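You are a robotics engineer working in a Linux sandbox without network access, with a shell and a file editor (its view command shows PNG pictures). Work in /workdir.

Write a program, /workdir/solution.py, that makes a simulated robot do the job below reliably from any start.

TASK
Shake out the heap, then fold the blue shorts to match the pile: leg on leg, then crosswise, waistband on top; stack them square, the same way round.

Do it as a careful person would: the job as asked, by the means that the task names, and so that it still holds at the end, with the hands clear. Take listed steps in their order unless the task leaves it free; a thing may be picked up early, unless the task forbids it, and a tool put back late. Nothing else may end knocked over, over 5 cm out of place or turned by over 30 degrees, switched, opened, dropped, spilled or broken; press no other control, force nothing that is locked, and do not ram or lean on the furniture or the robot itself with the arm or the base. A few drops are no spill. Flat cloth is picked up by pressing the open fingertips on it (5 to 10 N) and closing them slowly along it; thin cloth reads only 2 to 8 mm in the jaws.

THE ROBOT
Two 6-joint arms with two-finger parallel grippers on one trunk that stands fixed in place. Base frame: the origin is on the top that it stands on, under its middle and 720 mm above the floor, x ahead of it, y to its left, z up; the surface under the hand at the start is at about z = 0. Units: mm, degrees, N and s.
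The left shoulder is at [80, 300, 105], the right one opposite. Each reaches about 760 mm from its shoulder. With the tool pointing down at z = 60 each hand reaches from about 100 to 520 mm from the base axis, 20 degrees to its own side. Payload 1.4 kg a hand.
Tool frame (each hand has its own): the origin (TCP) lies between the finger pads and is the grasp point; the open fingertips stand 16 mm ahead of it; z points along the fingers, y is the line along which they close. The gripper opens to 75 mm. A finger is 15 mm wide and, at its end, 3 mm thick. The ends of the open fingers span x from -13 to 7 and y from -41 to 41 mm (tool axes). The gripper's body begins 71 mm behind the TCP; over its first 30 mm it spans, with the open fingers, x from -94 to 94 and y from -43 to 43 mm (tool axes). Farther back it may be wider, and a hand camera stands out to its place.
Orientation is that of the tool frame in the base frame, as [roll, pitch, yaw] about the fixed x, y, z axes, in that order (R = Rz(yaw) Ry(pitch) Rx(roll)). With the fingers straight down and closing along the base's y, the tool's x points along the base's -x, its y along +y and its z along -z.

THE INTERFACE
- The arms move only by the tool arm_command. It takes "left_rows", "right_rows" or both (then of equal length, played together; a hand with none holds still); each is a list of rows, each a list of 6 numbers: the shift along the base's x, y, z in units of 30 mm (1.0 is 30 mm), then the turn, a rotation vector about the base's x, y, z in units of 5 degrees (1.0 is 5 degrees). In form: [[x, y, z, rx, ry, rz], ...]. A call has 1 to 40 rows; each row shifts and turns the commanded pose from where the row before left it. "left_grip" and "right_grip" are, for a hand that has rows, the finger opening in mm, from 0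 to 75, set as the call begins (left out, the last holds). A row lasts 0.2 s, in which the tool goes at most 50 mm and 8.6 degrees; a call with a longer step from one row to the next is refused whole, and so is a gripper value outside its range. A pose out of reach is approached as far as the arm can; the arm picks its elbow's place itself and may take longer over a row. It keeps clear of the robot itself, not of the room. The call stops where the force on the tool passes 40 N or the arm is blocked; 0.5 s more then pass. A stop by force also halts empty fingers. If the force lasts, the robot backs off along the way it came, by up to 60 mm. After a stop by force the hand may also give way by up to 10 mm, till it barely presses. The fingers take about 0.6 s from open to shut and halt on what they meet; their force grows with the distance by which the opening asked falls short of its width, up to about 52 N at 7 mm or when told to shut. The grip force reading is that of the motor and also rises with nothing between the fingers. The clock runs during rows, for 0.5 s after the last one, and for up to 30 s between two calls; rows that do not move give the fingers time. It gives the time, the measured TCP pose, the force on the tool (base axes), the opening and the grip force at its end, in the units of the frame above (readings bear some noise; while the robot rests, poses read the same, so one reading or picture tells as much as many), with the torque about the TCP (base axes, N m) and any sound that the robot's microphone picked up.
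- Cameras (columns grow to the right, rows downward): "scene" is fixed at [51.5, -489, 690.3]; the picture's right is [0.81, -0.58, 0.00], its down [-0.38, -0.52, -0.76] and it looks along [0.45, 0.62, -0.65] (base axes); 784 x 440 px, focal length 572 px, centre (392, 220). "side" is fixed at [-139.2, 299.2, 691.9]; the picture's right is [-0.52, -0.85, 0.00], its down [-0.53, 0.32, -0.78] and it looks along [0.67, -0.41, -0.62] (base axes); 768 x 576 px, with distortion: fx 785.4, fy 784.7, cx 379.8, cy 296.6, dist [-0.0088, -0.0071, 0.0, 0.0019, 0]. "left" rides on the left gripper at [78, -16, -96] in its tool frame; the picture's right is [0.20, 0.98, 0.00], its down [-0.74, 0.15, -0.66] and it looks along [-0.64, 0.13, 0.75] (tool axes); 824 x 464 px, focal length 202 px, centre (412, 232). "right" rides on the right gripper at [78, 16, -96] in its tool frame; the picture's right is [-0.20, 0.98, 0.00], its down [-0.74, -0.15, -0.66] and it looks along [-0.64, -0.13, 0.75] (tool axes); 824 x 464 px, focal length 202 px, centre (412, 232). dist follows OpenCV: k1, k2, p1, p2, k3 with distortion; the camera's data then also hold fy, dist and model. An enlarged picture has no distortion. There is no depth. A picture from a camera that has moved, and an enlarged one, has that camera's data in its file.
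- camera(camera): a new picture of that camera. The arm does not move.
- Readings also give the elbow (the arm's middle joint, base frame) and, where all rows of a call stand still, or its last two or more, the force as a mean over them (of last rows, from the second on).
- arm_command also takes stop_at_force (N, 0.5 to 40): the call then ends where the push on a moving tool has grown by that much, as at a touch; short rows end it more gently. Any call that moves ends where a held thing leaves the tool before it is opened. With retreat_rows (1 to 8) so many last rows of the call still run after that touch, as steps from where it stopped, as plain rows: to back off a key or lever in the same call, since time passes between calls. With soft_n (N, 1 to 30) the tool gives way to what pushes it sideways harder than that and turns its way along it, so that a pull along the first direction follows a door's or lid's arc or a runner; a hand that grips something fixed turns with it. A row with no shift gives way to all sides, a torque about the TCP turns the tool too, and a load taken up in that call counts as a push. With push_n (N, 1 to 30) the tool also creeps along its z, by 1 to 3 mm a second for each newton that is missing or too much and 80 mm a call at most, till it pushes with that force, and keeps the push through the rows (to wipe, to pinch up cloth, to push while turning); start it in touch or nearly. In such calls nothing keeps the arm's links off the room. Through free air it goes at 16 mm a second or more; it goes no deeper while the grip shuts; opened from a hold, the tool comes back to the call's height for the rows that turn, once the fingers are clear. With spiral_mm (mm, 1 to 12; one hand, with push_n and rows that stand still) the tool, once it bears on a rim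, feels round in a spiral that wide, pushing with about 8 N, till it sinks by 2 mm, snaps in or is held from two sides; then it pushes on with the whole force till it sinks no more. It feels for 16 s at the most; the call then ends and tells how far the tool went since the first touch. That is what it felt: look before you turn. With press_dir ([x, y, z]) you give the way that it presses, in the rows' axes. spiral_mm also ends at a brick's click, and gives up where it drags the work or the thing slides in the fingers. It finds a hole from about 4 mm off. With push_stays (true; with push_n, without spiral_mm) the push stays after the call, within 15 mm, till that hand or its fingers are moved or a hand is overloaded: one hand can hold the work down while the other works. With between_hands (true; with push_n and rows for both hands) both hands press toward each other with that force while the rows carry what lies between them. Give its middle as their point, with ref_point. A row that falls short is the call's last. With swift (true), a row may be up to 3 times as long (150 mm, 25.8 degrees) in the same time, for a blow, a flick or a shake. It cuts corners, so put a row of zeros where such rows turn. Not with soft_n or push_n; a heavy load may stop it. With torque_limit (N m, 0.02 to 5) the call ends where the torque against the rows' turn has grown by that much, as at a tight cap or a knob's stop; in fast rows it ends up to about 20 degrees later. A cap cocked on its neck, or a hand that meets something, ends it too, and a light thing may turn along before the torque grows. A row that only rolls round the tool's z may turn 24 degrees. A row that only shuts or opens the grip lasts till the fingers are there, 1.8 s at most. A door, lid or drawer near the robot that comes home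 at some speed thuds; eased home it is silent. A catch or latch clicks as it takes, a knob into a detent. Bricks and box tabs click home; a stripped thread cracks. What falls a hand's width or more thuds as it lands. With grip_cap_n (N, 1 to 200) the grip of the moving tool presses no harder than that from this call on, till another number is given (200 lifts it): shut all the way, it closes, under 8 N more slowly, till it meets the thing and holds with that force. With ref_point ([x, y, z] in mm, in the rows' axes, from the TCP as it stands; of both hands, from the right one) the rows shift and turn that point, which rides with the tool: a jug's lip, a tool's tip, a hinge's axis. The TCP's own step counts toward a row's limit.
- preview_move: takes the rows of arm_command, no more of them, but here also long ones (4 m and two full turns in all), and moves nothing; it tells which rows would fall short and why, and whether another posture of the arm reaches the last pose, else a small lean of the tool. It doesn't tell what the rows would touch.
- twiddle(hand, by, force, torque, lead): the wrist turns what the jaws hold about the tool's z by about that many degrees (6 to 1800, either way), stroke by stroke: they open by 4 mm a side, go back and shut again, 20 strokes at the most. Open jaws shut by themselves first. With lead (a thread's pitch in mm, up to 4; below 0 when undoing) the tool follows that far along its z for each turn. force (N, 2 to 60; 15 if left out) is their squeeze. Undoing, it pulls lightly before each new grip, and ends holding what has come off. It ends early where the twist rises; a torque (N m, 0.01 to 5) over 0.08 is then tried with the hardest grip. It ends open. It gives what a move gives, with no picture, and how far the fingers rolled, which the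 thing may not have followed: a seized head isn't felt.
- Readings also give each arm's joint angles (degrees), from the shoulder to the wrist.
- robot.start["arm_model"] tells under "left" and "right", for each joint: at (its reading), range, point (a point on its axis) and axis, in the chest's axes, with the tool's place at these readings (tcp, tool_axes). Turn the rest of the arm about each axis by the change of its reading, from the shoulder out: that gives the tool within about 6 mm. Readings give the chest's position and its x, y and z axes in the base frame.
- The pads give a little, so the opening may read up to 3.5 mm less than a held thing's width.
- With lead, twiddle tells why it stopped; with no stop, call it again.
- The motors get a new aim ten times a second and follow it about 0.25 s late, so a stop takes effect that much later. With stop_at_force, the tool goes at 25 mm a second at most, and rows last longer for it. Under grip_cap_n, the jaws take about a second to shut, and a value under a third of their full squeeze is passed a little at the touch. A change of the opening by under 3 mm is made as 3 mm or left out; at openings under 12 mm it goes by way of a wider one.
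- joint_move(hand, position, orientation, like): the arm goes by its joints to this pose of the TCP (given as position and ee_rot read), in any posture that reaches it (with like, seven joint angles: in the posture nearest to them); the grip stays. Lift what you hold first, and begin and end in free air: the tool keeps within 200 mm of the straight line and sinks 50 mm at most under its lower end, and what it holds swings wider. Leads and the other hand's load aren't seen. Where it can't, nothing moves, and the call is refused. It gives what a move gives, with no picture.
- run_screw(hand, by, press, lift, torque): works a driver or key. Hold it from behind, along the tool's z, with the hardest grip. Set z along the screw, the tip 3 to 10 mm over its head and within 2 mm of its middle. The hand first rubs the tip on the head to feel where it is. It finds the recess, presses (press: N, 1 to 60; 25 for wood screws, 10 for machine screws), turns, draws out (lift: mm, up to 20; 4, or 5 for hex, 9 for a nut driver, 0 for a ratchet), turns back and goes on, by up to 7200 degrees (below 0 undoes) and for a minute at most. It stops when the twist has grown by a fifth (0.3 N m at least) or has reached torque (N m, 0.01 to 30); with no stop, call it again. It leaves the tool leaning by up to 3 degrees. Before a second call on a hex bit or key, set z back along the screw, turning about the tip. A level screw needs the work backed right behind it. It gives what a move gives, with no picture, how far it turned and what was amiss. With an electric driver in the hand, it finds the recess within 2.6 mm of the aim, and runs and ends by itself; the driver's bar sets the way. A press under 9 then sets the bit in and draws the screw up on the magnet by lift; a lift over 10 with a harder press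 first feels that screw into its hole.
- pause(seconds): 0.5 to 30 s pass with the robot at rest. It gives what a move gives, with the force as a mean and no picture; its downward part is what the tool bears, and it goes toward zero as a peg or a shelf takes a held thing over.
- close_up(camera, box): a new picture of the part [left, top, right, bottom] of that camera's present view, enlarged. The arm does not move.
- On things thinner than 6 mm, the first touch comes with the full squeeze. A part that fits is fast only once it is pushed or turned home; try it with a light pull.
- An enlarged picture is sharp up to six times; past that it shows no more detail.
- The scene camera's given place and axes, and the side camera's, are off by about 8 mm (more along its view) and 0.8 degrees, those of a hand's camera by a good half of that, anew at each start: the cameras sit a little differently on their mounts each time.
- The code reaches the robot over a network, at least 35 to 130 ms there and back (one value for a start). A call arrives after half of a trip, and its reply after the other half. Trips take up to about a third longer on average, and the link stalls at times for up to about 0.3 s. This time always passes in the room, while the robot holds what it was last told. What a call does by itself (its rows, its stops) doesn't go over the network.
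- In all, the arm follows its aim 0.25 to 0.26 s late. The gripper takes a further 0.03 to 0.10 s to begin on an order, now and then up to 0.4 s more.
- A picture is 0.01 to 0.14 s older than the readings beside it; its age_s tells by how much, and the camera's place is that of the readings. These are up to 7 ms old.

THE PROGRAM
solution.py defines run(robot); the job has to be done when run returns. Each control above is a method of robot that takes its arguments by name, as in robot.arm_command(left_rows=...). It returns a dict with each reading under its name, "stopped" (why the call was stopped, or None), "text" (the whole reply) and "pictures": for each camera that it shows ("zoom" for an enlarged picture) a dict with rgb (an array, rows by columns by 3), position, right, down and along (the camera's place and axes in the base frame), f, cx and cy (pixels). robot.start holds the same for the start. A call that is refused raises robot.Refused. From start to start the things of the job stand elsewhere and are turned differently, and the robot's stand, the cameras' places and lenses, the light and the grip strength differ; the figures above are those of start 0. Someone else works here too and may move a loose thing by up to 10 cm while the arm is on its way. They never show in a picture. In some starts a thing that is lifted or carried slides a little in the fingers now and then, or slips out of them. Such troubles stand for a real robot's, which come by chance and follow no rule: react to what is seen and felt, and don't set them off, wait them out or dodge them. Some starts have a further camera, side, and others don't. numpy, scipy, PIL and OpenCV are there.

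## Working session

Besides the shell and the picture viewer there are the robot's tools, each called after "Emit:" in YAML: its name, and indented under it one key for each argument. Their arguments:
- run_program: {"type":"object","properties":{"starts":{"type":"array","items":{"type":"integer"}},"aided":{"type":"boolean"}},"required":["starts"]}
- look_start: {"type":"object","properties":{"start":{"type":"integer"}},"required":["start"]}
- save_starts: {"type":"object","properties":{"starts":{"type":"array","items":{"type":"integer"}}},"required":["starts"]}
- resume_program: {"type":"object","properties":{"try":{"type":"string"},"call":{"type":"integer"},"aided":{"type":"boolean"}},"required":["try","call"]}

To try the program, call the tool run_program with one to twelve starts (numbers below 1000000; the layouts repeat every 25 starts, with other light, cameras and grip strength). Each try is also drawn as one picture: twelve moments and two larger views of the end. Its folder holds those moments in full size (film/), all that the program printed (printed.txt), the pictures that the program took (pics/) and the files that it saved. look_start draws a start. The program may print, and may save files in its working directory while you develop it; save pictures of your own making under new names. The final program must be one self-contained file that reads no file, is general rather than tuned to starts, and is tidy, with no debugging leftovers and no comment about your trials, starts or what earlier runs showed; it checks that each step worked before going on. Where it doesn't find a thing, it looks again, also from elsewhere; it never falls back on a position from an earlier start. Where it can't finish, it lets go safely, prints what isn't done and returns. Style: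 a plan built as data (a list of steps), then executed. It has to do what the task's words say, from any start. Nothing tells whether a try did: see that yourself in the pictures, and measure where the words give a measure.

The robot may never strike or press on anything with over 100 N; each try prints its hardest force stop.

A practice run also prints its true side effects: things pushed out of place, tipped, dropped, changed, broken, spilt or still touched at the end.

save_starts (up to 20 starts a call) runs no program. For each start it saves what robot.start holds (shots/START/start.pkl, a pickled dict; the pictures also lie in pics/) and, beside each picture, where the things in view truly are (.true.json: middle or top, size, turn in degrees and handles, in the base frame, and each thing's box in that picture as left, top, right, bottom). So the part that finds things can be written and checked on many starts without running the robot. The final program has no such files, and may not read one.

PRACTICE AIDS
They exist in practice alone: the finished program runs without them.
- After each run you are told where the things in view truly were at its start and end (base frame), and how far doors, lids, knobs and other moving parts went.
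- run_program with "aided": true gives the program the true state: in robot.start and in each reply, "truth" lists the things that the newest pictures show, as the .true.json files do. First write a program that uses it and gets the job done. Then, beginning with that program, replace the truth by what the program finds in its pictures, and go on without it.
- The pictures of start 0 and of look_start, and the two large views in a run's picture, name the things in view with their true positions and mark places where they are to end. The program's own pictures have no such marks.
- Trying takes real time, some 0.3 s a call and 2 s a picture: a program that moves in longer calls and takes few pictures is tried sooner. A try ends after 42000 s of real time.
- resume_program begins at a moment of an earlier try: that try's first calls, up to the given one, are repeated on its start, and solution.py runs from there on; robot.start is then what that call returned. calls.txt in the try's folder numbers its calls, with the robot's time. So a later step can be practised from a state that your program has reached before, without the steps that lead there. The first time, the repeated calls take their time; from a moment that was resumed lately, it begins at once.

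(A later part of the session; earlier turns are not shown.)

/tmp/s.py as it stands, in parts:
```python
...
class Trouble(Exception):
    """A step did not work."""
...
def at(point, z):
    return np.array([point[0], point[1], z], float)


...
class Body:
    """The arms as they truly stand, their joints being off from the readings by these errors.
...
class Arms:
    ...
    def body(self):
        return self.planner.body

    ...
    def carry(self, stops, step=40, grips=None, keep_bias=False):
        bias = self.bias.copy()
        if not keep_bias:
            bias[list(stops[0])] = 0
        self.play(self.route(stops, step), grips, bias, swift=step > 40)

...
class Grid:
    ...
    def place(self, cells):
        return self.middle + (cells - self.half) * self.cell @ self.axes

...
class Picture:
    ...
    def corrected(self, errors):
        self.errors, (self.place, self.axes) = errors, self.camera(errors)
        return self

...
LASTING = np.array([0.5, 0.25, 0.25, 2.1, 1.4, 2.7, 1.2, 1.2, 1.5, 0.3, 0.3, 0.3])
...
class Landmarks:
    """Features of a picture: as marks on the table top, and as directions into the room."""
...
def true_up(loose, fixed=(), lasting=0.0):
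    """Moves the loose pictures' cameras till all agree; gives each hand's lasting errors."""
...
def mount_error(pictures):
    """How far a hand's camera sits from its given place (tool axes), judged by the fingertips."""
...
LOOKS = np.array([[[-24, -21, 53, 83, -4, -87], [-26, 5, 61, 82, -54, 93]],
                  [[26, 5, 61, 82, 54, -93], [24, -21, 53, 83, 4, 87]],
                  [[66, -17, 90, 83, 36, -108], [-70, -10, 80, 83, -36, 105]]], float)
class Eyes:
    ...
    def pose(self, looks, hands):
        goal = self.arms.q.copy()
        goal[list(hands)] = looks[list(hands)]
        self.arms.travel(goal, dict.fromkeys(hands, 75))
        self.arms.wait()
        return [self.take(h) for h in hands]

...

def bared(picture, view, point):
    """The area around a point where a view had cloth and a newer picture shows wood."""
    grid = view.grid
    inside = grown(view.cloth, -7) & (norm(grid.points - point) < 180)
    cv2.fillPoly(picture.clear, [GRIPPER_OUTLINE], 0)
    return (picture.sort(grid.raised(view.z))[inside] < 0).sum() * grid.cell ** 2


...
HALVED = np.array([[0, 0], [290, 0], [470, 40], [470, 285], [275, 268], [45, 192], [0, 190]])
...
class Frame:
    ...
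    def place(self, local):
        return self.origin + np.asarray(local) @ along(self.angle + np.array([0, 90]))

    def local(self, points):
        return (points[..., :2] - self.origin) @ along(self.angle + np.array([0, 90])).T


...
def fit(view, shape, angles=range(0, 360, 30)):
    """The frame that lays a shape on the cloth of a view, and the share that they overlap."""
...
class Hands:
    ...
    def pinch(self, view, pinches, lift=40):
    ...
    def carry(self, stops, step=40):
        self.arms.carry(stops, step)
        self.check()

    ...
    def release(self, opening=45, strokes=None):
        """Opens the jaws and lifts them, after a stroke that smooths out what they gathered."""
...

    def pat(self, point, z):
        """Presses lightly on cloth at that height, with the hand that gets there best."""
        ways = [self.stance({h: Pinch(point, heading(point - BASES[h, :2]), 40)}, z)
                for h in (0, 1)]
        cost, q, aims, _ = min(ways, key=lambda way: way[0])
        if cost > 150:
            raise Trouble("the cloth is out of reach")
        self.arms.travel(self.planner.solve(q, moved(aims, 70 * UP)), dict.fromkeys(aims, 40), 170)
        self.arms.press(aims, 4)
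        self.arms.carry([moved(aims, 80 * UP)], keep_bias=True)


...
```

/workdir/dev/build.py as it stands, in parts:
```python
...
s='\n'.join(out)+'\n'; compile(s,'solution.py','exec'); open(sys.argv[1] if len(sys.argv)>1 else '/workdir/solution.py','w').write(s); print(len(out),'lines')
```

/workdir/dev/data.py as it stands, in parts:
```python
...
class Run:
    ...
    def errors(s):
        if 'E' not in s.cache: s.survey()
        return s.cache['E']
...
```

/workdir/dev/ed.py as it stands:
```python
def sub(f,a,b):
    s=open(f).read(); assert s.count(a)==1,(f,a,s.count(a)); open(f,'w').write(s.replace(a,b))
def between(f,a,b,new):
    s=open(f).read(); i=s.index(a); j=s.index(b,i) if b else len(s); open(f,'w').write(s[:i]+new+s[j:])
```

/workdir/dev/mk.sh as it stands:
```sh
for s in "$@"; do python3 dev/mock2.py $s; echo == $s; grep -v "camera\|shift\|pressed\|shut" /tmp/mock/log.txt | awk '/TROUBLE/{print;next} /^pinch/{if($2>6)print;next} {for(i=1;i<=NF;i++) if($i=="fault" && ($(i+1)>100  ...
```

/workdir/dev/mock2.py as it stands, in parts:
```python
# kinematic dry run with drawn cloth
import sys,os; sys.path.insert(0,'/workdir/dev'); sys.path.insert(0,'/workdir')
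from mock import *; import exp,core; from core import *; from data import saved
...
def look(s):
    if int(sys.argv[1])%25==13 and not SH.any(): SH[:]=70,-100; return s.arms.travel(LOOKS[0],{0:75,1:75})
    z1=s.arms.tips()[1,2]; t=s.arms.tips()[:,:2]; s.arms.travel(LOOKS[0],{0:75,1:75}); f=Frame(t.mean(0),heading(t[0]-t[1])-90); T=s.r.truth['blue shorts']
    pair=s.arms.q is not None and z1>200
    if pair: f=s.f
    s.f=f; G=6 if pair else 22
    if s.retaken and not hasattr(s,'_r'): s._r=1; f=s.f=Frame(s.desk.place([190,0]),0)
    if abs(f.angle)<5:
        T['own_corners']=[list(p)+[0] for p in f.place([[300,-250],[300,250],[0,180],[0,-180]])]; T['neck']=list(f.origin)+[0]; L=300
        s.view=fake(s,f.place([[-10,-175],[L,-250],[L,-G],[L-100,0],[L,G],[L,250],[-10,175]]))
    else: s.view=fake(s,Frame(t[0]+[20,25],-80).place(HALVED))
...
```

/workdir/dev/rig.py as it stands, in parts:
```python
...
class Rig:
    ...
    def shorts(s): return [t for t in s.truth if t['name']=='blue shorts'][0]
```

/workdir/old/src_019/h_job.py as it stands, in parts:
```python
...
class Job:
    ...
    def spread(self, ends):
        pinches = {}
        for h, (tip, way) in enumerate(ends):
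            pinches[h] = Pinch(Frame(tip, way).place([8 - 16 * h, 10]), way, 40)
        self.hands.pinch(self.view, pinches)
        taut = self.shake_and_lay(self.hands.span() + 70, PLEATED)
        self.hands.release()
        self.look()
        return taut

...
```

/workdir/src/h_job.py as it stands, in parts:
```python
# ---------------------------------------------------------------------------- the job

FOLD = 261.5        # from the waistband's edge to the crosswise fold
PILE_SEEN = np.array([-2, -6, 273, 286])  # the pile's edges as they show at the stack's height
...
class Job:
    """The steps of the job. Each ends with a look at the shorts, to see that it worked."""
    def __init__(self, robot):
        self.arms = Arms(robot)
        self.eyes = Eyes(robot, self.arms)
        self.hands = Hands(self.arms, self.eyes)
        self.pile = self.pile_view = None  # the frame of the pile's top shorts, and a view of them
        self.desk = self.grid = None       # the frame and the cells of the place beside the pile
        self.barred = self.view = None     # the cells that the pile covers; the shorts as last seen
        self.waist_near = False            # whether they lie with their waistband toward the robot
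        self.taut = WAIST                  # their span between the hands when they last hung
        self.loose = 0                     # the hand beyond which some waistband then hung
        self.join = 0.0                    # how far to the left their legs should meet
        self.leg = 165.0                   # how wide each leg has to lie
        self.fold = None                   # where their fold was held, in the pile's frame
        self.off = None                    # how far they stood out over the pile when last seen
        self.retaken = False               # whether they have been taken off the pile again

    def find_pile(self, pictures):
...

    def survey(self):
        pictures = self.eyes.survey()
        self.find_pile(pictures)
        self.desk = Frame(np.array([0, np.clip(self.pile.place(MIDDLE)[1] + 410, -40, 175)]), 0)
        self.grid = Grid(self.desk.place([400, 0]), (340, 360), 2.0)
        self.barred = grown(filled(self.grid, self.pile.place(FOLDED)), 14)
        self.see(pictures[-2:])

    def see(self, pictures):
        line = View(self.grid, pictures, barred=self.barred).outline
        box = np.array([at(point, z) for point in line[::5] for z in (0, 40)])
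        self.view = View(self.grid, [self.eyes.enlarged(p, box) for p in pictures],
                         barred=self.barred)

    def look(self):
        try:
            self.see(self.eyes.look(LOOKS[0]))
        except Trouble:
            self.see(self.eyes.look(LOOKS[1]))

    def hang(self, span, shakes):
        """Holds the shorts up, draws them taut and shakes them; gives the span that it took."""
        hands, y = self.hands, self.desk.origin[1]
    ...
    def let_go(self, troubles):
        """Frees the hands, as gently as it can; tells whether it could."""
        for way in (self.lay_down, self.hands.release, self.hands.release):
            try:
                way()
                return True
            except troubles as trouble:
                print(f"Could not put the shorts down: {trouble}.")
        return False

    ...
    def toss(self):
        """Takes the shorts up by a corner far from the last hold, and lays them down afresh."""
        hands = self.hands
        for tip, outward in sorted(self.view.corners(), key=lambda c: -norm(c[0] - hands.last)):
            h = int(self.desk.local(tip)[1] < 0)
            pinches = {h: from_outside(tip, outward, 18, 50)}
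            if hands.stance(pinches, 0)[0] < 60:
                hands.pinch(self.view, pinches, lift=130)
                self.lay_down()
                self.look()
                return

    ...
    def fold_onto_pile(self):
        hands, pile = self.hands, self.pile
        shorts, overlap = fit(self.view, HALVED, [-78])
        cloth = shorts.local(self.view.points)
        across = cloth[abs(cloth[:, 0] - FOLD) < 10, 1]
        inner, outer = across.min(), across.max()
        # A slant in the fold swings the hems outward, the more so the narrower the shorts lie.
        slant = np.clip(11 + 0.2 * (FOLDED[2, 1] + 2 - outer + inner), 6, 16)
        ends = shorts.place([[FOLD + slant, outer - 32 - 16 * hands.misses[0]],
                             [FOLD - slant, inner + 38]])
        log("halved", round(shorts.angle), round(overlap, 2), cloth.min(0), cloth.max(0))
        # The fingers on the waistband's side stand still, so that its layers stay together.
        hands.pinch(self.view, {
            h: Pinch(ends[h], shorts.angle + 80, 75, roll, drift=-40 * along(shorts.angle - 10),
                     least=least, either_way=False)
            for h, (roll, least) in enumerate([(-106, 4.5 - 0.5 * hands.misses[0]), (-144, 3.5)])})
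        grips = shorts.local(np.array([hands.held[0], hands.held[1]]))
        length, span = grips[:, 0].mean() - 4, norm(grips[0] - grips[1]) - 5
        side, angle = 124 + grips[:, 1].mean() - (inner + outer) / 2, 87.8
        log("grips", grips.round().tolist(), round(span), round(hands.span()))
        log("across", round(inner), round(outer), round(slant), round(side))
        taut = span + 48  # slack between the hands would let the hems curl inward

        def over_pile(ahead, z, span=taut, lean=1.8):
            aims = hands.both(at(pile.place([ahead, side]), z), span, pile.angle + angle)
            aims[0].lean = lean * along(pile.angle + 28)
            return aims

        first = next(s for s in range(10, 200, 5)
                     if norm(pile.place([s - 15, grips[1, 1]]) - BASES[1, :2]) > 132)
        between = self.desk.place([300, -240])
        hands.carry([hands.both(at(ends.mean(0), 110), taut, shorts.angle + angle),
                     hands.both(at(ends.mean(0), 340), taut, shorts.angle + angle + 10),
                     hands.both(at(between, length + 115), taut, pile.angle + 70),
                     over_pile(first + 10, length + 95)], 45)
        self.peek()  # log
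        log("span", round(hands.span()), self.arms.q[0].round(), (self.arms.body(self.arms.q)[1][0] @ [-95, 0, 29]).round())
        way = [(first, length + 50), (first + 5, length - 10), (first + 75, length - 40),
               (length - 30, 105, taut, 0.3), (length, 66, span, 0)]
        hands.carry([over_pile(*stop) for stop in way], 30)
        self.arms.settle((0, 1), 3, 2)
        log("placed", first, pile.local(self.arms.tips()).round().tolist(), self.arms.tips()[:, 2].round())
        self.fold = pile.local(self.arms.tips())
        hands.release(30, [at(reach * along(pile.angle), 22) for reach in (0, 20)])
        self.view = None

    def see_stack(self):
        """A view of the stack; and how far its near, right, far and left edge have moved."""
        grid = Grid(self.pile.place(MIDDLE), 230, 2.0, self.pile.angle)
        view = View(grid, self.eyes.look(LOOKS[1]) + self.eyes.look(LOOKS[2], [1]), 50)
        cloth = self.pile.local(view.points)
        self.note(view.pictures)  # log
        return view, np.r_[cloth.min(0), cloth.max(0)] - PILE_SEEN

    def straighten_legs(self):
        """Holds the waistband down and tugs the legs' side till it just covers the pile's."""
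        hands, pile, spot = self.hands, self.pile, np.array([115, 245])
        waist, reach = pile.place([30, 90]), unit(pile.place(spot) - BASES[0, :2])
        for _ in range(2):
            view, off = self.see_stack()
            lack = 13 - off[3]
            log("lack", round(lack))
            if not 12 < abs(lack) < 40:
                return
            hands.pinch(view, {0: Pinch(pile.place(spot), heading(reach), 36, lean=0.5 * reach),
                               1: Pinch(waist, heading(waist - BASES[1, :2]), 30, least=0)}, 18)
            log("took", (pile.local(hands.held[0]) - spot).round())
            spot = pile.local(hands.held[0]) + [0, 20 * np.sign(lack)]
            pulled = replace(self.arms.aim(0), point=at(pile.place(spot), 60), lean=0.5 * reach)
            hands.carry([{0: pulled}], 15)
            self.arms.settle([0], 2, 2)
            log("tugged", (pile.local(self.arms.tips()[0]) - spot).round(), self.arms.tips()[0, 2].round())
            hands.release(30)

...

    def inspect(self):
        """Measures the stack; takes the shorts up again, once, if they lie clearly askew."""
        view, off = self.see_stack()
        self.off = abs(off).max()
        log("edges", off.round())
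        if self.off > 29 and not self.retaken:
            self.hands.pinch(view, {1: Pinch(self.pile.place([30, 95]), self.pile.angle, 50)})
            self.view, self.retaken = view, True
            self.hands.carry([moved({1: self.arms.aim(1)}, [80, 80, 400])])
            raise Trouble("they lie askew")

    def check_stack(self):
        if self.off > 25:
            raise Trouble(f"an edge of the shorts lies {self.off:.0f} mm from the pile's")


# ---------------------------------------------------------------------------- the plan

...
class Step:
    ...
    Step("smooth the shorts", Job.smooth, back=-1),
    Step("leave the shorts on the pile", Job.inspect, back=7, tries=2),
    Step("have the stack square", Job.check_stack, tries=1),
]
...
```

View /workdir/view/a.jpg

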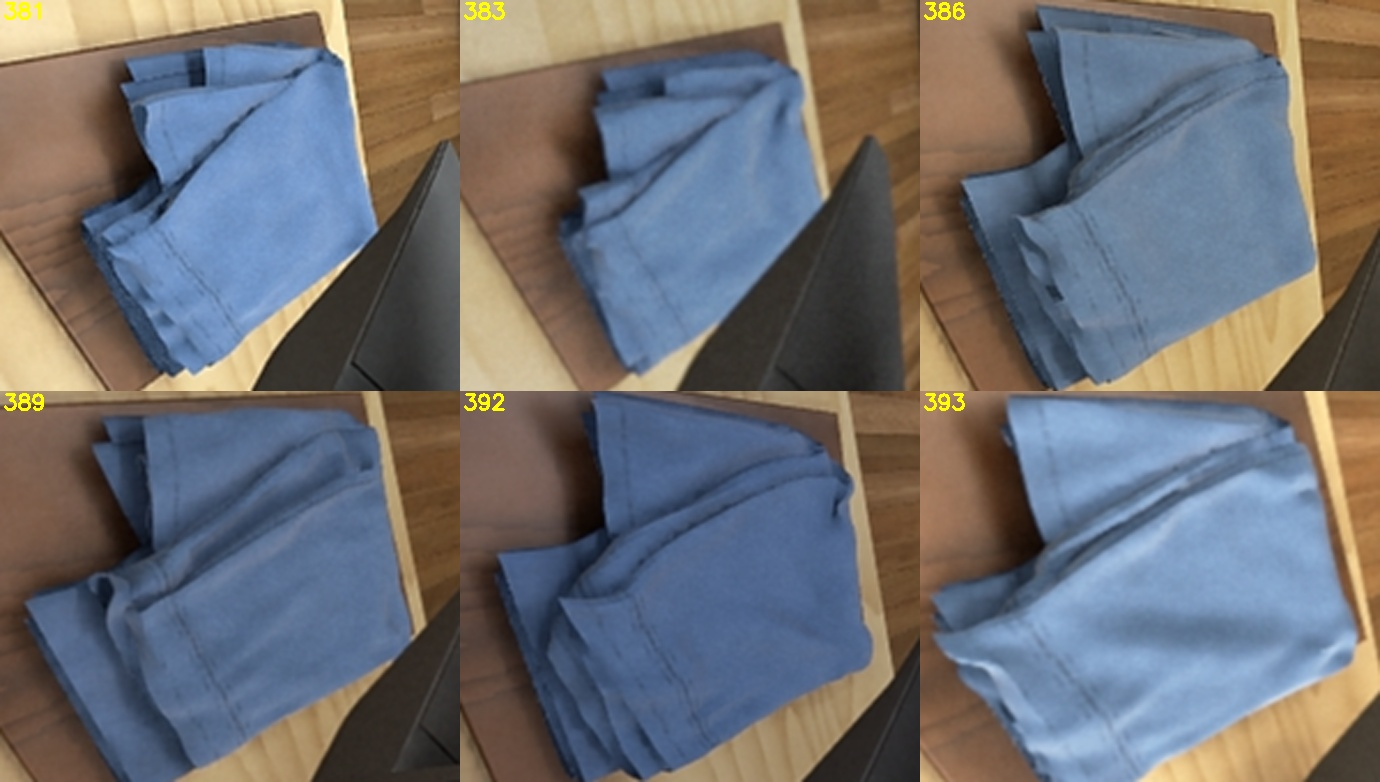

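```bash
cd /workdir; cat > /tmp/e8.py <<'EOF'
import sys; sys.path.insert(0,'/workdir/dev')
from ed import *
f='src/h_job.py'
sub(f,'''        self.off = None                    # how far they stood out over the pile when last seen
        self.retaken = False               # whether they have been taken off the pile again
''','')
between(f,'''    def inspect(self):''','''

# ------------------------------''','''    def check_stack(self):
        off = self.see_stack()[1]
        log("edges", off.round())
        if abs(off).max() > 25:
            raise Trouble(f"an edge of the shorts lies {abs(off).max():.0f} mm from the pile's")
''')
sub(f,'''    Step("leave the shorts on the pile", Job.inspect, back=7, tries=2),
''','')
between(f,'''        shorts, overlap = fit(self.view, HALVED, [-78])
        cloth''','''        inner, outer =''','''        shorts = fit(self.view, HALVED, [-78])[0]
        line = shorts.local(self.view.outline)
        waist = np.median(line[(line[:, 0] < 100) & (abs(line[:, 1] - 90) < 60), 0])
        shorts.origin = shorts.place([waist, 0])
        cloth = shorts.local(self.view.points)
        # A ridge that an earlier pinch has left goes half to each side of the fold.
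        fold = FOLD - np.clip((HALVED[:, 0].max() - cloth[:, 0].max()) / 2, 0, 25)
        across = cloth[abs(cloth[:, 0] - fold) < 10, 1]
''')
sub(f,'[[FOLD + slant,','[[fold + slant,')
sub(f,'[FOLD - slant,','[fold - slant,')
sub(f,'round(overlap, 2), cloth.min(0), cloth.max(0))','round(waist, 1), cloth.min(0), cloth.max(0))')
sub(f,'grips[:, 0].mean() - 4,','grips[:, 0].mean() - 12,')
sub(f,'range(10, 200, 5)','range(2, 200, 5)')
sub(f,'over_pile(first + 10, length + 95)]','over_pile(first + 10, length + 103)]')
sub(f,'''(first, length + 50), (first + 5, length - 10), (first + 75, length - 40),''','''(first, length + 58), (first + 5, length - 2), (first + 75, length - 32),''')
sub(f,'length + 115), taut','length + 123), taut')
sub(f,'''            lack = 13 - off[3]
            log("lack", round(lack))
            if not 12 < abs(lack) < 40:''','''            lack = 16 - off[3]
            log("lack", round(lack))
            if not 10.5 < abs(lack) < 45:''')
sub(f,"[0, 20 * np.sign(lack)]","[0, 18 * np.sign(lack)]")
sub(f,'''                hands.pinch(self.view, pinches, lift=130)
''','''                hands.pinch(self.view, pinches)
                above = at(self.desk.place([380, 150 - 300 * h]), 200)
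                hands.carry([{h: replace(self.arms.aim(h), point=above)}])
''')
sub(f,"(self.lay_down, self.hands.release, self.hands.release)","(self.lay_down, self.hands.lower, self.hands.release, self.hands.release)")
f='src/g_hands.py'
sub(f,'''    def pat(self, point, z):''','''    def lower(self):
        """Brings what is held straight down, and lets go of it."""
        aims = {h: self.arms.aim(h) for h in self.held}
        if aims:
            self.arms.carry([{h: replace(aim, point=at(aim.point, min(aim.point[2], 70)))
                              for h, aim in aims.items()}], 30)
        self.release()

    def pat(self, point, z):''')
f='src/e_eyes.py'
between(f,'''    def survey(self):''','''

def bared''','''    def survey(self):
        for _ in range(2):
            self.errors = np.zeros((2, 12))
            pictures = [picture for looks in LOOKS[::-1] for picture in self.pose(looks, (0, 1))]
            self.errors[:, 6:9] = [mount_error(pictures[h::2]) for h in (0, 1)]
            self.marks = [Landmarks(p.corrected(self.errors[p.h].copy())) for p in pictures]
            self.errors += true_up(self.marks, lasting=LASTING)
            if min(picture.agreement for picture in pictures) > 0.15:
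                break
        self.arms.planner.body = Body(self.arms.body.home, self.errors[:, :6])
        return pictures

    def look(self, looks, hands=(0, 1)):
        """Pictures from these postures, taken anew while one does not fit those of the survey."""
        for _ in range(3):
            pictures = self.pose(looks, hands)
            true_up([Landmarks(picture) for picture in pictures], self.marks)
            log("agree", [round(p.agreement, 2) for p in pictures])
            if min(picture.agreement for picture in pictures) > 0.3:
                break
        return pictures
''')
sub('dev/mock2.py',"if s.retaken and not hasattr(s,'_r'): s._r=1; f=s.f=Frame(s.desk.place([190,0]),0)\n    ","")
EOF
python3 /tmp/e8.py; sh dev/mk.sh 0 7 21 2>&1 | tail | cut -c1-200; grep -a "placed\|halved\|grips\|across" /tmp/mock/log.txt; python3 dev/build.py /tmp/s.py; grep -n "def fold_onto_pile" -A52 src/h_job.py
```

```text
== 0
pinch 13.1 [[-31.0, 41.0, 74.0, 48.0, -9.0, -27.0], [68.0, 21.0, 109.0, 29.0, 34.0, 57.0]] {0: (array([475.,  61.,   0.]), 0, -2), 1: (array([276.,  48.,   0.]), 0, 5)}
The shorts lie folded on the pile.
== 7
pinch 15.0 [[-40.0, 41.0, 74.0, 47.0, -13.0, -36.0], [65.0, 11.0, 119.0, 36.0, 24.0, 58.0]] {0: (array([439.,  -1.,   0.]), 0, -3), 1: (array([241., -13.,   0.]), 0, 3)}
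The shorts lie folded on the pile.
== 21
pinch 6.3 [[-55.0, -16.0, 145.0, 33.0, -22.0, -49.0], [52.0, 66.0, 30.0, 59.0, 22.0, 40.0]] {0: (array([220., 137.,   0.]), 0, -2), 1: (array([453., 136.,   0.]), 0, 8)}
#72 t=133.2 real=5 cpu=0.08 16  L[147. 294. 100.]  w25/50 R[219. -81. 103.]  w25/50 n[177 136   0]  fault 128.0 jump 8 q [[15, -22, 131, 86, 21, 51], [45, -3, 112, 69, 0, 94]]
pinch 11.4 [[-28.0, 42.0, 71.0, 60.0, -4.0, -28.0], [72.0, 27.0, 99.0, 42.0, 32.0, 67.0]] {0: (array([443.,  84.,   0.]), 0, 0), 1: (array([246.,  73.,   0.]), 0, 2)}
halved -80 0.6 [-1.4 -0.5] [470.1 285.9]
grips [[227.0, 233.0], [224.0, 30.0]] 198 203
across 0 266 11 123
placed 7 [[217.0, 222.0], [209.0, 24.0]] [66. 66.]
1476 lines
260:    def fold_onto_pile(self):
261-        hands, pile = self.hands, self.pile
262-        shorts = fit(self.view, HALVED, [-78])[0]
263-        line = shorts.local(self.view.outline)
264-        waist = np.median(line[(line[:, 0] < 100) & (abs(line[:, 1] - 90) < 60), 0])
265-        shorts.origin = shorts.place([waist, 0])
266-        cloth = shorts.local(self.view.points)
267-        # A ridge that an earlier pinch has left goes half to each side of the fold.
268-        fold = FOLD - np.clip((HALVED[:, 0].max() - cloth[:, 0].max()) / 2, 0, 25)
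269-        across = cloth[abs(cloth[:, 0] - fold) < 10, 1]
270-        inner, outer = across.min(), across.max()
271-        # A slant in the fold swings the hems outward, the more so the narrower the shorts lie.
272-        slant = np.clip(11 + 0.2 * (FOLDED[2, 1] + 2 - outer + inner), 6, 16)
273-        ends = shorts.place([[fold + slant, outer - 32 - 16 * hands.misses[0]],
274-                             [fold - slant, inner + 38]])
275-        log("halved", round(shorts.angle), round(waist, 1), cloth.min(0), cloth.max(0))
276-        # The fingers on the waistband's side stand still, so that its layers stay together.
277-        hands.pinch(self.view, {
278-            h: Pinch(ends[h], shorts.angle + 80, 75, roll, drift=-40 * along(shorts.angle - 10),
279-                     least=least, either_way=False)
280-            for h, (roll, least) in enumerate([(-106, 4.5 - 0.5 * hands.misses[0]), (-144, 3.5)])})
281-        grips = shorts.local(np.array([hands.held[0], hands.held[1]]))
282-        length, span = grips[:, 0].mean() - 12, norm(grips[0] - grips[1]) - 5
283-        side, angle = 124 + grips[:, 1].mean() - (inner + outer) / 2, 87.8
284-        log("grips", grips.round().tolist(), round(span), round(hands.span()))
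285-        log("across", round(inner), round(outer), round(slant), round(side))
286-        taut = span + 48  # slack between the hands would let the hems curl inward
287-
288-        def over_pile(ahead, z, span=taut, lean=1.8):
289-            aims = hands.both(at(pile.place([ahead, side]), z), span, pile.angle + angle)
290-            aims[0].lean = lean * along(pile.angle + 28)
291-            return aims
292-
293-        first = next(s for s in range(2, 200, 5)
294-                     if norm(pile.place([s - 15, grips[1, 1]]) - BASES[1, :2]) > 132)
295-        between = self.desk.place([300, -240])
296-        hands.carry([hands.both(at(ends.mean(0), 110), taut, shorts.angle + angle),
297-                     hands.both(at(ends.mean(0), 340), taut, shorts.angle + angle + 10),
298-                     hands.both(at(between, length + 123), taut, pile.angle + 70),
299-                     over_pile(first + 10, length + 103)], 45)
300-        self.peek()  # log
301-        log("span", round(hands.span()), self.arms.q[0].round(), (self.arms.body(self.arms.q)[1][0] @ [-95, 0, 29]).round())
302-        way = [(first, length + 58), (first + 5, length - 2), (first + 75, length - 32),
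303-               (length - 30, 105, taut, 0.3), (length, 66, span, 0)]
304-        hands.carry([over_pile(*stop) for stop in way], 30)
305-        self.arms.settle((0, 1), 3, 2)
306-        log("placed", first, pile.local(self.arms.tips()).round().tolist(), self.arms.tips()[:, 2].round())
307-        self.fold = pile.local(self.arms.tips())
308-        hands.release(30, [at(reach * along(pile.angle), 22) for reach in (0, 20)])
309-        self.view = None
310-
311-    def see_stack(self):
312-        """A view of the stack; and how far its near, right, far and left edge have moved."""
```

Emit:
run_program:
  starts: [394,395,396,398,399,375,376,377,378,379,380,387]
  aided: true

```text
start 394: the program ran to its end; ended at 274 s after 177 calls; force stops 0; side effects: none; picture: runs/043_start394/film.png
truly, at the start (base frame, mm): blue shorts middle [337.0, 128.0, 34.0], its own corners (two of the hem, then the upper outer ends) [[374.0, 100.0, 1.0], [417.0, 223.0, 1.0], [321.0, 263.0, 5.0], [239.0, 137.0, 2.0]], the middle of its top edge [347.0, 205.0, 1.0], 18% lying open; folded shorts middle [338.0, -340.0, 34.0], turned 87.0 degrees; folded shorts middle [358.0, -343.0, 18.0], turned 84.0 degrees; clothes board middle [341.0, -344.0, 5.0], turned 86.0 degrees
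truly, at the end (base frame, mm): blue shorts middle [342.0, -359.0, 53.0], its own corners (two of the hem, then the upper outer ends) [[286.0, -212.0, 44.0], [339.0, -265.0, 44.0], [186.0, -326.0, 64.0], [208.0, -322.0, 45.0]], the middle of its top edge [210.0, -494.0, 53.0], 30% lying open; folded shorts middle [338.0, -340.0, 34.0], turned 87.0 degrees; folded shorts middle [358.0, -343.0, 18.0], turned 84.0 degrees; clothes board middle [342.0, -344.0, 5.0], turned 86.0 degrees; clay pot middle [350.0, -780.0, 43.0], turned 90.0 degrees
The shorts lie folded on the pile.

start 395: the program ran to its end; ended at 224 s after 136 calls; force stops 0; side effects: none; picture: runs/043_start395/film.png
truly, at the start (base frame, mm): blue shorts middle [472.0, 200.0, 34.0], its own corners (two of the hem, then the upper outer ends) [[517.0, 189.0, 1.0], [510.0, 319.0, 1.0], [406.0, 319.0, 5.0], [378.0, 172.0, 2.0]], the middle of its top edge [452.0, 276.0, 1.0], 18% lying open; folded shorts middle [394.0, -249.0, 34.0], turned 89.0 degrees; folded shorts middle [414.0, -249.0, 18.0], turned 87.0 degrees; clothes board middle [398.0, -253.0, 5.0], turned 88.0 degrees; clay pot middle [400.0, -730.0, 43.0], turned 90.0 degrees
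truly, at the end (base frame, mm): blue shorts middle [395.0, -273.0, 54.0], its own corners (two of the hem, then the upper outer ends) [[345.0, -110.0, 50.0], [394.0, -120.0, 44.0], [241.0, -227.0, 44.0], [303.0, -256.0, 44.0]], the middle of its top edge [242.0, -399.0, 51.0], 29% lying open; clay pot middle [400.0, -730.0, 43.0], turned 90.0 degrees; table gas stove middle [30.0, -670.0, 50.0], turned -90.0 degrees; folded shorts middle [394.0, -249.0, 34.0], turned 89.0 degrees; folded shorts middle [414.0, -249.0, 18.0], turned 87.0 degrees
truly, parts that move: table gas stove cartridge cover turns from 0 (shut) to 110 (open) degrees: -0 at the start, -0 to -0 on the way, -0 at the end
The shorts lie folded on the pile.

start 396: the program ran to its end; ended at 539 s after 355 calls; force stops 0; side effects: none; picture: runs/043_start396/film.png
truly, at the start (base frame, mm): blue shorts middle [369.0, 210.0, 34.0], its own corners (two of the hem, then the upper outer ends) [[415.0, 201.0, 1.0], [402.0, 331.0, 1.0], [298.0, 327.0, 5.0], [276.0, 178.0, 2.0]], the middle of its top edge [346.0, 285.0, 1.0], 18% lying open; folded shorts middle [300.0, -274.0, 34.0], turned 91.0 degrees; folded shorts middle [319.0, -271.0, 18.0], turned 89.0 degrees; clothes board middle [304.0, -278.0, 5.0], turned 90.0 degrees
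truly, at the end (base frame, mm): blue shorts middle [409.0, 192.0, -28.0], its own corners (two of the hem, then the upper outer ends) [[512.0, 281.0, -310.0], [363.0, 244.0, 2.0], [176.0, 166.0, 14.0], [460.0, -2.0, 38.0]], the middle of its top edge [316.0, 46.0, 6.0], 37% lying open; folded shorts middle [299.0, -274.0, 34.0], turned 92.0 degrees; folded shorts middle [319.0, -271.0, 18.0], turned 89.0 degrees; clothes board middle [304.0, -278.0, 5.0], turned 90.0 degrees
Could not spread the shorts by their waistband: the jaws did not catch all of the cloth.
Could not spread the shorts by their waistband: the jaws did not catch all of the cloth.
Could not spread the shorts by their waistband: the jaws did not catch all of the cloth.
Could not spread the shorts by their waistband: the hands held only a part of the waistband.
Could not spread the shorts by their waistband: the hands held only a part of the waistband.
Could not spread the shorts by their waistband: the jaws did not catch all of the cloth.
Could not spread the shorts by their waistband: the jaws did not catch all of the cloth.
Could not spread the shorts by their waistband: the jaws did not catch all of the cloth.
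Could not spread the shorts by their waistband: the hands held only a part of the waistband.
Could not spread the shorts by their waistband: the hands held only a part of the waistband.
Not done: spread the shorts by their waistband; lay the legs side by side; fold leg on leg; see where the pile is; fold crosswise onto the pile; lay the legs' side on the pile's; smooth the shorts; have the stack square.

start 398: the program ran to its end; ended at 289 s after 181 calls; force stops 0; side effects: none; picture: runs/043_start398/film.png
truly, at the start (base frame, mm): blue shorts middle [423.0, 211.0, 34.0], its own corners (two of the hem, then the upper outer ends) [[469.0, 217.0, 1.0], [414.0, 335.0, 1.0], [318.0, 297.0, 5.0], [347.0, 150.0, 2.0]], the middle of its top edge [377.0, 274.0, 1.0], 18% lying open; folded shorts middle [439.0, -284.0, 34.0], turned 90.0 degrees; folded shorts middle [459.0, -283.0, 18.0], turned 87.0 degrees; clothes board middle [443.0, -288.0, 5.0], turned 89.0 degrees; clay pot middle [450.0, -680.0, 43.0], turned 90.0 degrees
truly, at the end (base frame, mm): blue shorts middle [438.0, -302.0, 53.0], its own corners (two of the hem, then the upper outer ends) [[374.0, -141.0, 57.0], [410.0, -146.0, 44.0], [299.0, -261.0, 63.0], [287.0, -268.0, 39.0]], the middle of its top edge [294.0, -436.0, 57.0], 30% lying open; table gas stove middle [80.0, -620.0, 50.0], turned -90.0 degrees; clay pot middle [450.0, -680.0, 43.0], turned 90.0 degrees; table gas stove cartridge cover middle [72.0, -740.0, 92.0], turned to -0.0 degrees (shut 0.0, open 110.0); folded shorts middle [439.0, -285.0, 34.0], turned 90.0 degrees; folded shorts middle [459.0, -283.0, 18.0], turned 87.0 degrees; clothes board middle [443.0, -288.0, 5.0], turned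 89.0 degrees
truly, parts that move: table gas stove cartridge cover turns from 0 (shut) to 110 (open) degrees: -0 at the start, -0 to -0 on the way, -0 at the end
The shorts lie folded on the pile.

start 399: the program ran to its end; ended at 232 s after 137 calls; force stops 0; side effects: none; picture: runs/043_start399/film.png
truly, at the start (base frame, mm): blue shorts middle [443.0, 165.0, 34.0], its own corners (two of the hem, then the upper outer ends) [[488.0, 154.0, 1.0], [481.0, 284.0, 1.0], [377.0, 284.0, 5.0], [349.0, 137.0, 2.0]], the middle of its top edge [424.0, 241.0, 1.0], 18% lying open; folded shorts middle [383.0, -287.0, 34.0], turned 90.0 degrees; folded shorts middle [403.0, -286.0, 18.0], turned 87.0 degrees; clothes board middle [387.0, -291.0, 5.0], turned 89.0 degrees; clay pot middle [400.0, -730.0, 43.0], turned 90.0 degrees
truly, at the end (base frame, mm): blue shorts middle [390.0, -313.0, 54.0], its own corners (two of the hem, then the upper outer ends) [[341.0, -138.0, 44.0], [374.0, -163.0, 44.0], [244.0, -287.0, 58.0], [275.0, -313.0, 44.0]], the middle of its top edge [243.0, -442.0, 57.0], 31% lying open; folded shorts middle [383.0, -287.0, 34.0], turned 90.0 degrees; folded shorts middle [403.0, -286.0, 18.0], turned 87.0 degrees; clothes board middle [387.0, -291.0, 5.0], turned 89.0 degrees
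truly, parts that move: table gas stove cartridge cover turns from 0 (shut) to 110 (open) degrees: -0 at the start, -0 to -0 on the way, -0 at the end
Could not have the stack square: an edge of the shorts lies 25 mm from the pile's.
Not done: have the stack square.

start 375: the program ran to its end; ended at 274 s after 179 calls; force stops 0; side effects: none; picture: runs/043_start375/film.png
truly, at the start (base frame, mm): blue shorts middle [412.0, 127.0, 34.0], its own corners (two of the hem, then the upper outer ends) [[454.0, 108.0, 1.0], [472.0, 237.0, 1.0], [370.0, 257.0, 5.0], [314.0, 117.0, 2.0]], the middle of its top edge [407.0, 205.0, 1.0], 18% lying open; folded shorts middle [438.0, -299.0, 34.0], turned 93.0 degrees; folded shorts middle [457.0, -297.0, 18.0], turned 91.0 degrees; clothes board middle [443.0, -302.0, 5.0], turned 92.0 degrees
truly, at the end (base frame, mm): blue shorts middle [438.0, -316.0, 52.0], its own corners (two of the hem, then the upper outer ends) [[357.0, -147.0, 50.0], [413.0, -169.0, 44.0], [289.0, -285.0, 58.0], [284.0, -289.0, 37.0]], the middle of its top edge [306.0, -459.0, 55.0], 30% lying open; folded shorts middle [439.0, -299.0, 34.0], turned 93.0 degrees; table gas stove middle [80.0, -720.0, 50.0], turned -90.0 degrees; folded shorts middle [458.0, -297.0, 18.0], turned 91.0 degrees; clothes board middle [443.0, -302.0, 5.0], turned 92.0 degrees; clay pot middle [450.0, -780.0, 43.0], turned 90.0 degrees
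The shorts lie folded on the pile.

start 376: the program ran to its end; ended at 603 s after 363 calls; force stops 0; side effects: none; picture: runs/043_start376/film.png
truly, at the start (base frame, mm): blue shorts middle [326.0, 227.0, 34.0], its own corners (two of the hem, then the upper outer ends) [[363.0, 198.0, 1.0], [409.0, 320.0, 1.0], [314.0, 362.0, 5.0], [229.0, 239.0, 2.0]], the middle of its top edge [339.0, 304.0, 1.0], 18% lying open; folded shorts middle [329.0, -240.0, 34.0], turned 92.0 degrees; folded shorts middle [348.0, -238.0, 18.0], turned 90.0 degrees; clothes board middle [333.0, -244.0, 5.0], turned 91.0 degrees; clay pot middle [350.0, -680.0, 43.0], turned 90.0 degrees
truly, at the end (base frame, mm): blue shorts middle [330.0, -254.0, 54.0], its own corners (two of the hem, then the upper outer ends) [[265.0, -134.0, 43.0], [327.0, -143.0, 48.0], [182.0, -236.0, 73.0], [173.0, -207.0, 47.0]], the middle of its top edge [193.0, -363.0, 62.0], 29% lying open; clay pot middle [350.0, -680.0, 43.0], turned 90.0 degrees; folded shorts middle [329.0, -241.0, 34.0], turned 92.0 degrees; folded shorts middle [348.0, -238.0, 18.0], turned 90.0 degrees; table gas stove middle [-20.0, -620.0, 50.0], turned -90.0 degrees; clothes board middle [333.0, -244.0, 5.0], turned 91.0 degrees
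Could not spread the shorts by their waistband: the hands held only a part of the waistband.
Could not spread the shorts by their waistband: the hands held only a part of the waistband.
Could not spread the shorts by their waistband: the hands held only a part of the waistband.
Could not spread the shorts by their waistband: the hands held only a part of the waistband.
Could not spread the shorts by their waistband: the hands held only a part of the waistband.
Could not spread the shorts by their waistband: the arms were stopped (stopped in row 2 (left hand): the arm was blocked (hand on the other arm); the commanded pose is now the measured one).
Could not spread the shorts by their waistband: the hands held only a part of the waistband.
Could not spread the shorts by their waistband: the hands held only a part of the waistband.
The shorts lie folded on the pile.

start 377: the program ran to its end; ended at 240 s after 145 calls; force stops 0; side effects: none; picture: runs/043_start377/film.png
truly, at the start (base frame, mm): blue shorts middle [334.0, 230.0, 34.0], its own corners (two of the hem, then the upper outer ends) [[379.0, 217.0, 1.0], [376.0, 347.0, 1.0], [272.0, 351.0, 5.0], [239.0, 205.0, 2.0]], the middle of its top edge [317.0, 306.0, 1.0], 18% lying open; folded shorts middle [357.0, -284.0, 34.0], turned 90.0 degrees; folded shorts middle [376.0, -281.0, 18.0], turned 88.0 degrees; clothes board middle [361.0, -287.0, 5.0], turned 89.0 degrees; clay pot middle [350.0, -680.0, 43.0], turned 90.0 degrees
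truly, at the end (base frame, mm): blue shorts middle [359.0, -304.0, 54.0], its own corners (two of the hem, then the upper outer ends) [[287.0, -147.0, 42.0], [331.0, -159.0, 44.0], [214.0, -275.0, 49.0], [250.0, -285.0, 44.0]], the middle of its top edge [224.0, -438.0, 53.0], 28% lying open; clay pot middle [350.0, -680.0, 43.0], turned 90.0 degrees; folded shorts middle [357.0, -284.0, 34.0], turned 90.0 degrees; folded shorts middle [376.0, -281.0, 18.0], turned 88.0 degrees; clothes board middle [361.0, -287.0, 5.0], turned 89.0 degrees; table gas stove middle [-20.0, -620.0, 50.0], turned -90.0 degrees
The shorts lie folded on the pile.

start 378: the program ran to its end; ended at 289 s after 176 calls; force stops 0; side effects: none; picture: runs/043_start378/film.png
truly, at the start (base frame, mm): blue shorts middle [431.0, 189.0, 34.0], its own corners (two of the hem, then the upper outer ends) [[478.0, 188.0, 1.0], [443.0, 313.0, 1.0], [342.0, 291.0, 5.0], [345.0, 141.0, 2.0]], the middle of its top edge [396.0, 259.0, 1.0], 18% lying open; folded shorts middle [391.0, -302.0, 34.0], turned 87.0 degrees; folded shorts middle [411.0, -306.0, 18.0], turned 84.0 degrees; clothes board middle [395.0, -306.0, 5.0], turned 85.0 degrees; clay pot middle [400.0, -730.0, 43.0], turned 90.0 degrees
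truly, at the end (base frame, mm): blue shorts middle [402.0, -325.0, 53.0], its own corners (two of the hem, then the upper outer ends) [[332.0, -155.0, 51.0], [391.0, -167.0, 44.0], [256.0, -295.0, 75.0], [264.0, -260.0, 60.0]], the middle of its top edge [255.0, -444.0, 52.0], 30% lying open; clay pot middle [400.0, -730.0, 43.0], turned 90.0 degrees; folded shorts middle [391.0, -303.0, 34.0], turned 87.0 degrees; table gas stove middle [30.0, -670.0, 50.0], turned -90.0 degrees; folded shorts middle [411.0, -306.0, 18.0], turned 84.0 degrees; clothes board middle [395.0, -307.0, 5.0], turned 85.0 degrees; table gas stove cartridge cover middle [22.0, -790.0, 92.0], turned to -0.0 degrees (shut 0.0, open 110.0)
truly, parts that move: table gas stove cartridge cover turns from 0 (shut) to 110 (open) degrees: -0 at the start, -0 to -0 on the way, -0 at the end
The shorts lie folded on the pile.

start 379: the program ran to its end; ended at 271 s after 165 calls; force stops 0; side effects: none; picture: runs/043_start379/film.png
truly, at the start (base frame, mm): blue shorts middle [409.0, 94.0, 34.0], its own corners (two of the hem, then the upper outer ends) [[453.0, 77.0, 1.0], [462.0, 207.0, 1.0], [358.0, 220.0, 5.0], [313.0, 77.0, 2.0]], the middle of its top edge [399.0, 171.0, 1.0], 18% lying open; folded shorts middle [433.0, -359.0, 34.0], turned 89.0 degrees; folded shorts middle [453.0, -360.0, 18.0], turned 86.0 degrees; clothes board middle [437.0, -363.0, 5.0], turned 88.0 degrees
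truly, at the end (base frame, mm): blue shorts middle [438.0, -377.0, 54.0], its own corners (two of the hem, then the upper outer ends) [[382.0, -223.0, 44.0], [454.0, -214.0, 44.0], [308.0, -341.0, 87.0], [312.0, -327.0, 43.0]], the middle of its top edge [276.0, -468.0, 39.0], 30% lying open; folded shorts middle [434.0, -359.0, 34.0], turned 89.0 degrees; folded shorts middle [454.0, -360.0, 18.0], turned 86.0 degrees; clothes board middle [437.0, -363.0, 5.0], turned 88.0 degrees; table gas stove middle [80.0, -720.0, 50.0], turned -90.0 degrees; clay pot middle [450.0, -780.0, 43.0], turned 90.0 degrees
Could not spread the shorts by their waistband: the jaws did not catch all of the cloth.
The shorts lie folded on the pile.

start 380: the program ran to its end; ended at 284 s after 174 calls; force stops 0; side effects: none; picture: runs/043_start380/film.png
truly, at the start (base frame, mm): blue shorts middle [441.0, 187.0, 34.0], its own corners (two of the hem, then the upper outer ends) [[485.0, 170.0, 1.0], [494.0, 299.0, 1.0], [391.0, 313.0, 5.0], [344.0, 171.0, 2.0]], the middle of its top edge [432.0, 264.0, 1.0], 18% lying open; folded shorts middle [404.0, -276.0, 34.0], turned 93.0 degrees; folded shorts middle [423.0, -274.0, 18.0], turned 90.0 degrees; clothes board middle [408.0, -280.0, 5.0], turned 92.0 degrees; clay pot middle [400.0, -730.0, 43.0], turned 90.0 degrees
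truly, at the end (base frame, mm): blue shorts middle [404.0, -304.0, 52.0], its own corners (two of the hem, then the upper outer ends) [[308.0, -150.0, 46.0], [361.0, -170.0, 44.0], [261.0, -275.0, 66.0], [256.0, -278.0, 34.0]], the middle of its top edge [286.0, -448.0, 54.0], 31% lying open; clay pot middle [400.0, -730.0, 43.0], turned 90.0 degrees; table gas stove middle [30.0, -670.0, 50.0], turned -90.0 degrees; folded shorts middle [404.0, -276.0, 34.0], turned 93.0 degrees; folded shorts middle [423.0, -274.0, 18.0], turned 90.0 degrees; clothes board middle [408.0, -280.0, 5.0], turned 92.0 degrees; table gas stove cartridge cover middle [22.0, -790.0, 92.0], turned to -0.0 degrees (shut 0.0, open 110.0)
truly, parts that move: table gas stove cartridge cover turns from 0 (shut) to 110 (open) degrees: -0 at the start, -0 to -0 on the way, -0 at the end
The shorts lie folded on the pile.

start 387: the program ran to its end; ended at 279 s after 160 calls; force stops 0; side effects: none; picture: runs/043_start387/film.png
truly, at the start (base frame, mm): blue shorts middle [421.0, 96.0, 34.0], its own corners (two of the hem, then the upper outer ends) [[467.0, 92.0, 1.0], [442.0, 219.0, 1.0], [338.0, 205.0, 5.0], [332.0, 55.0, 2.0]], the middle of its top edge [391.0, 168.0, 1.0], 18% lying open; folded shorts middle [447.0, -342.0, 34.0], turned 94.0 degrees; folded shorts middle [465.0, -340.0, 18.0], turned 91.0 degrees; clothes board middle [451.0, -345.0, 5.0], turned 92.0 degrees
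truly, at the end (base frame, mm): blue shorts middle [390.0, 10.0, 37.0], its own corners (two of the hem, then the upper outer ends) [[321.0, 94.0, 11.0], [464.0, -40.0, 2.0], [467.0, 88.0, 1.0], [347.0, 92.0, 6.0]], the middle of its top edge [371.0, 52.0, 20.0], 18% lying open; folded shorts middle [447.0, -342.0, 34.0], turned 94.0 degrees; folded shorts middle [465.0, -340.0, 18.0], turned 91.0 degrees; clothes board middle [451.0, -345.0, 5.0], turned 92.0 degrees
Could not spread the shorts by their waistband: a leg lies doubled over.
Could not spread the shorts by their waistband: row 2 steps farther than a row can; nothing moved.
Could not spread the shorts by their waistband: the cloth is out of reach.
Could not spread the shorts by their waistband: the cloth is out of reach.
Could not spread the shorts by their waistband: the cloth is out of reach.
Could not spread the shorts by their waistband: the cloth is out of reach.
Could not spread the shorts by their waistband: the cloth is out of reach.
Could not spread the shorts by their waistband: the cloth is out of reach.
Could not spread the shorts by their waistband: the cloth is out of reach.
Could not spread the shorts by their waistband: the arms were stopped (stopped in row 2 (right hand): the arm was blocked; the commanded pose is now the measured one).
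Could not put the shorts down: the arms were stopped (stopped in row 2 (right hand): the arm was blocked; the commanded pose is now the measured one).
Not done: spread the shorts by their waistband; lay the legs side by side; fold leg on leg; see where the pile is; fold crosswise onto the pile; lay the legs' side on the pile's; smooth the shorts; have the stack square.
```

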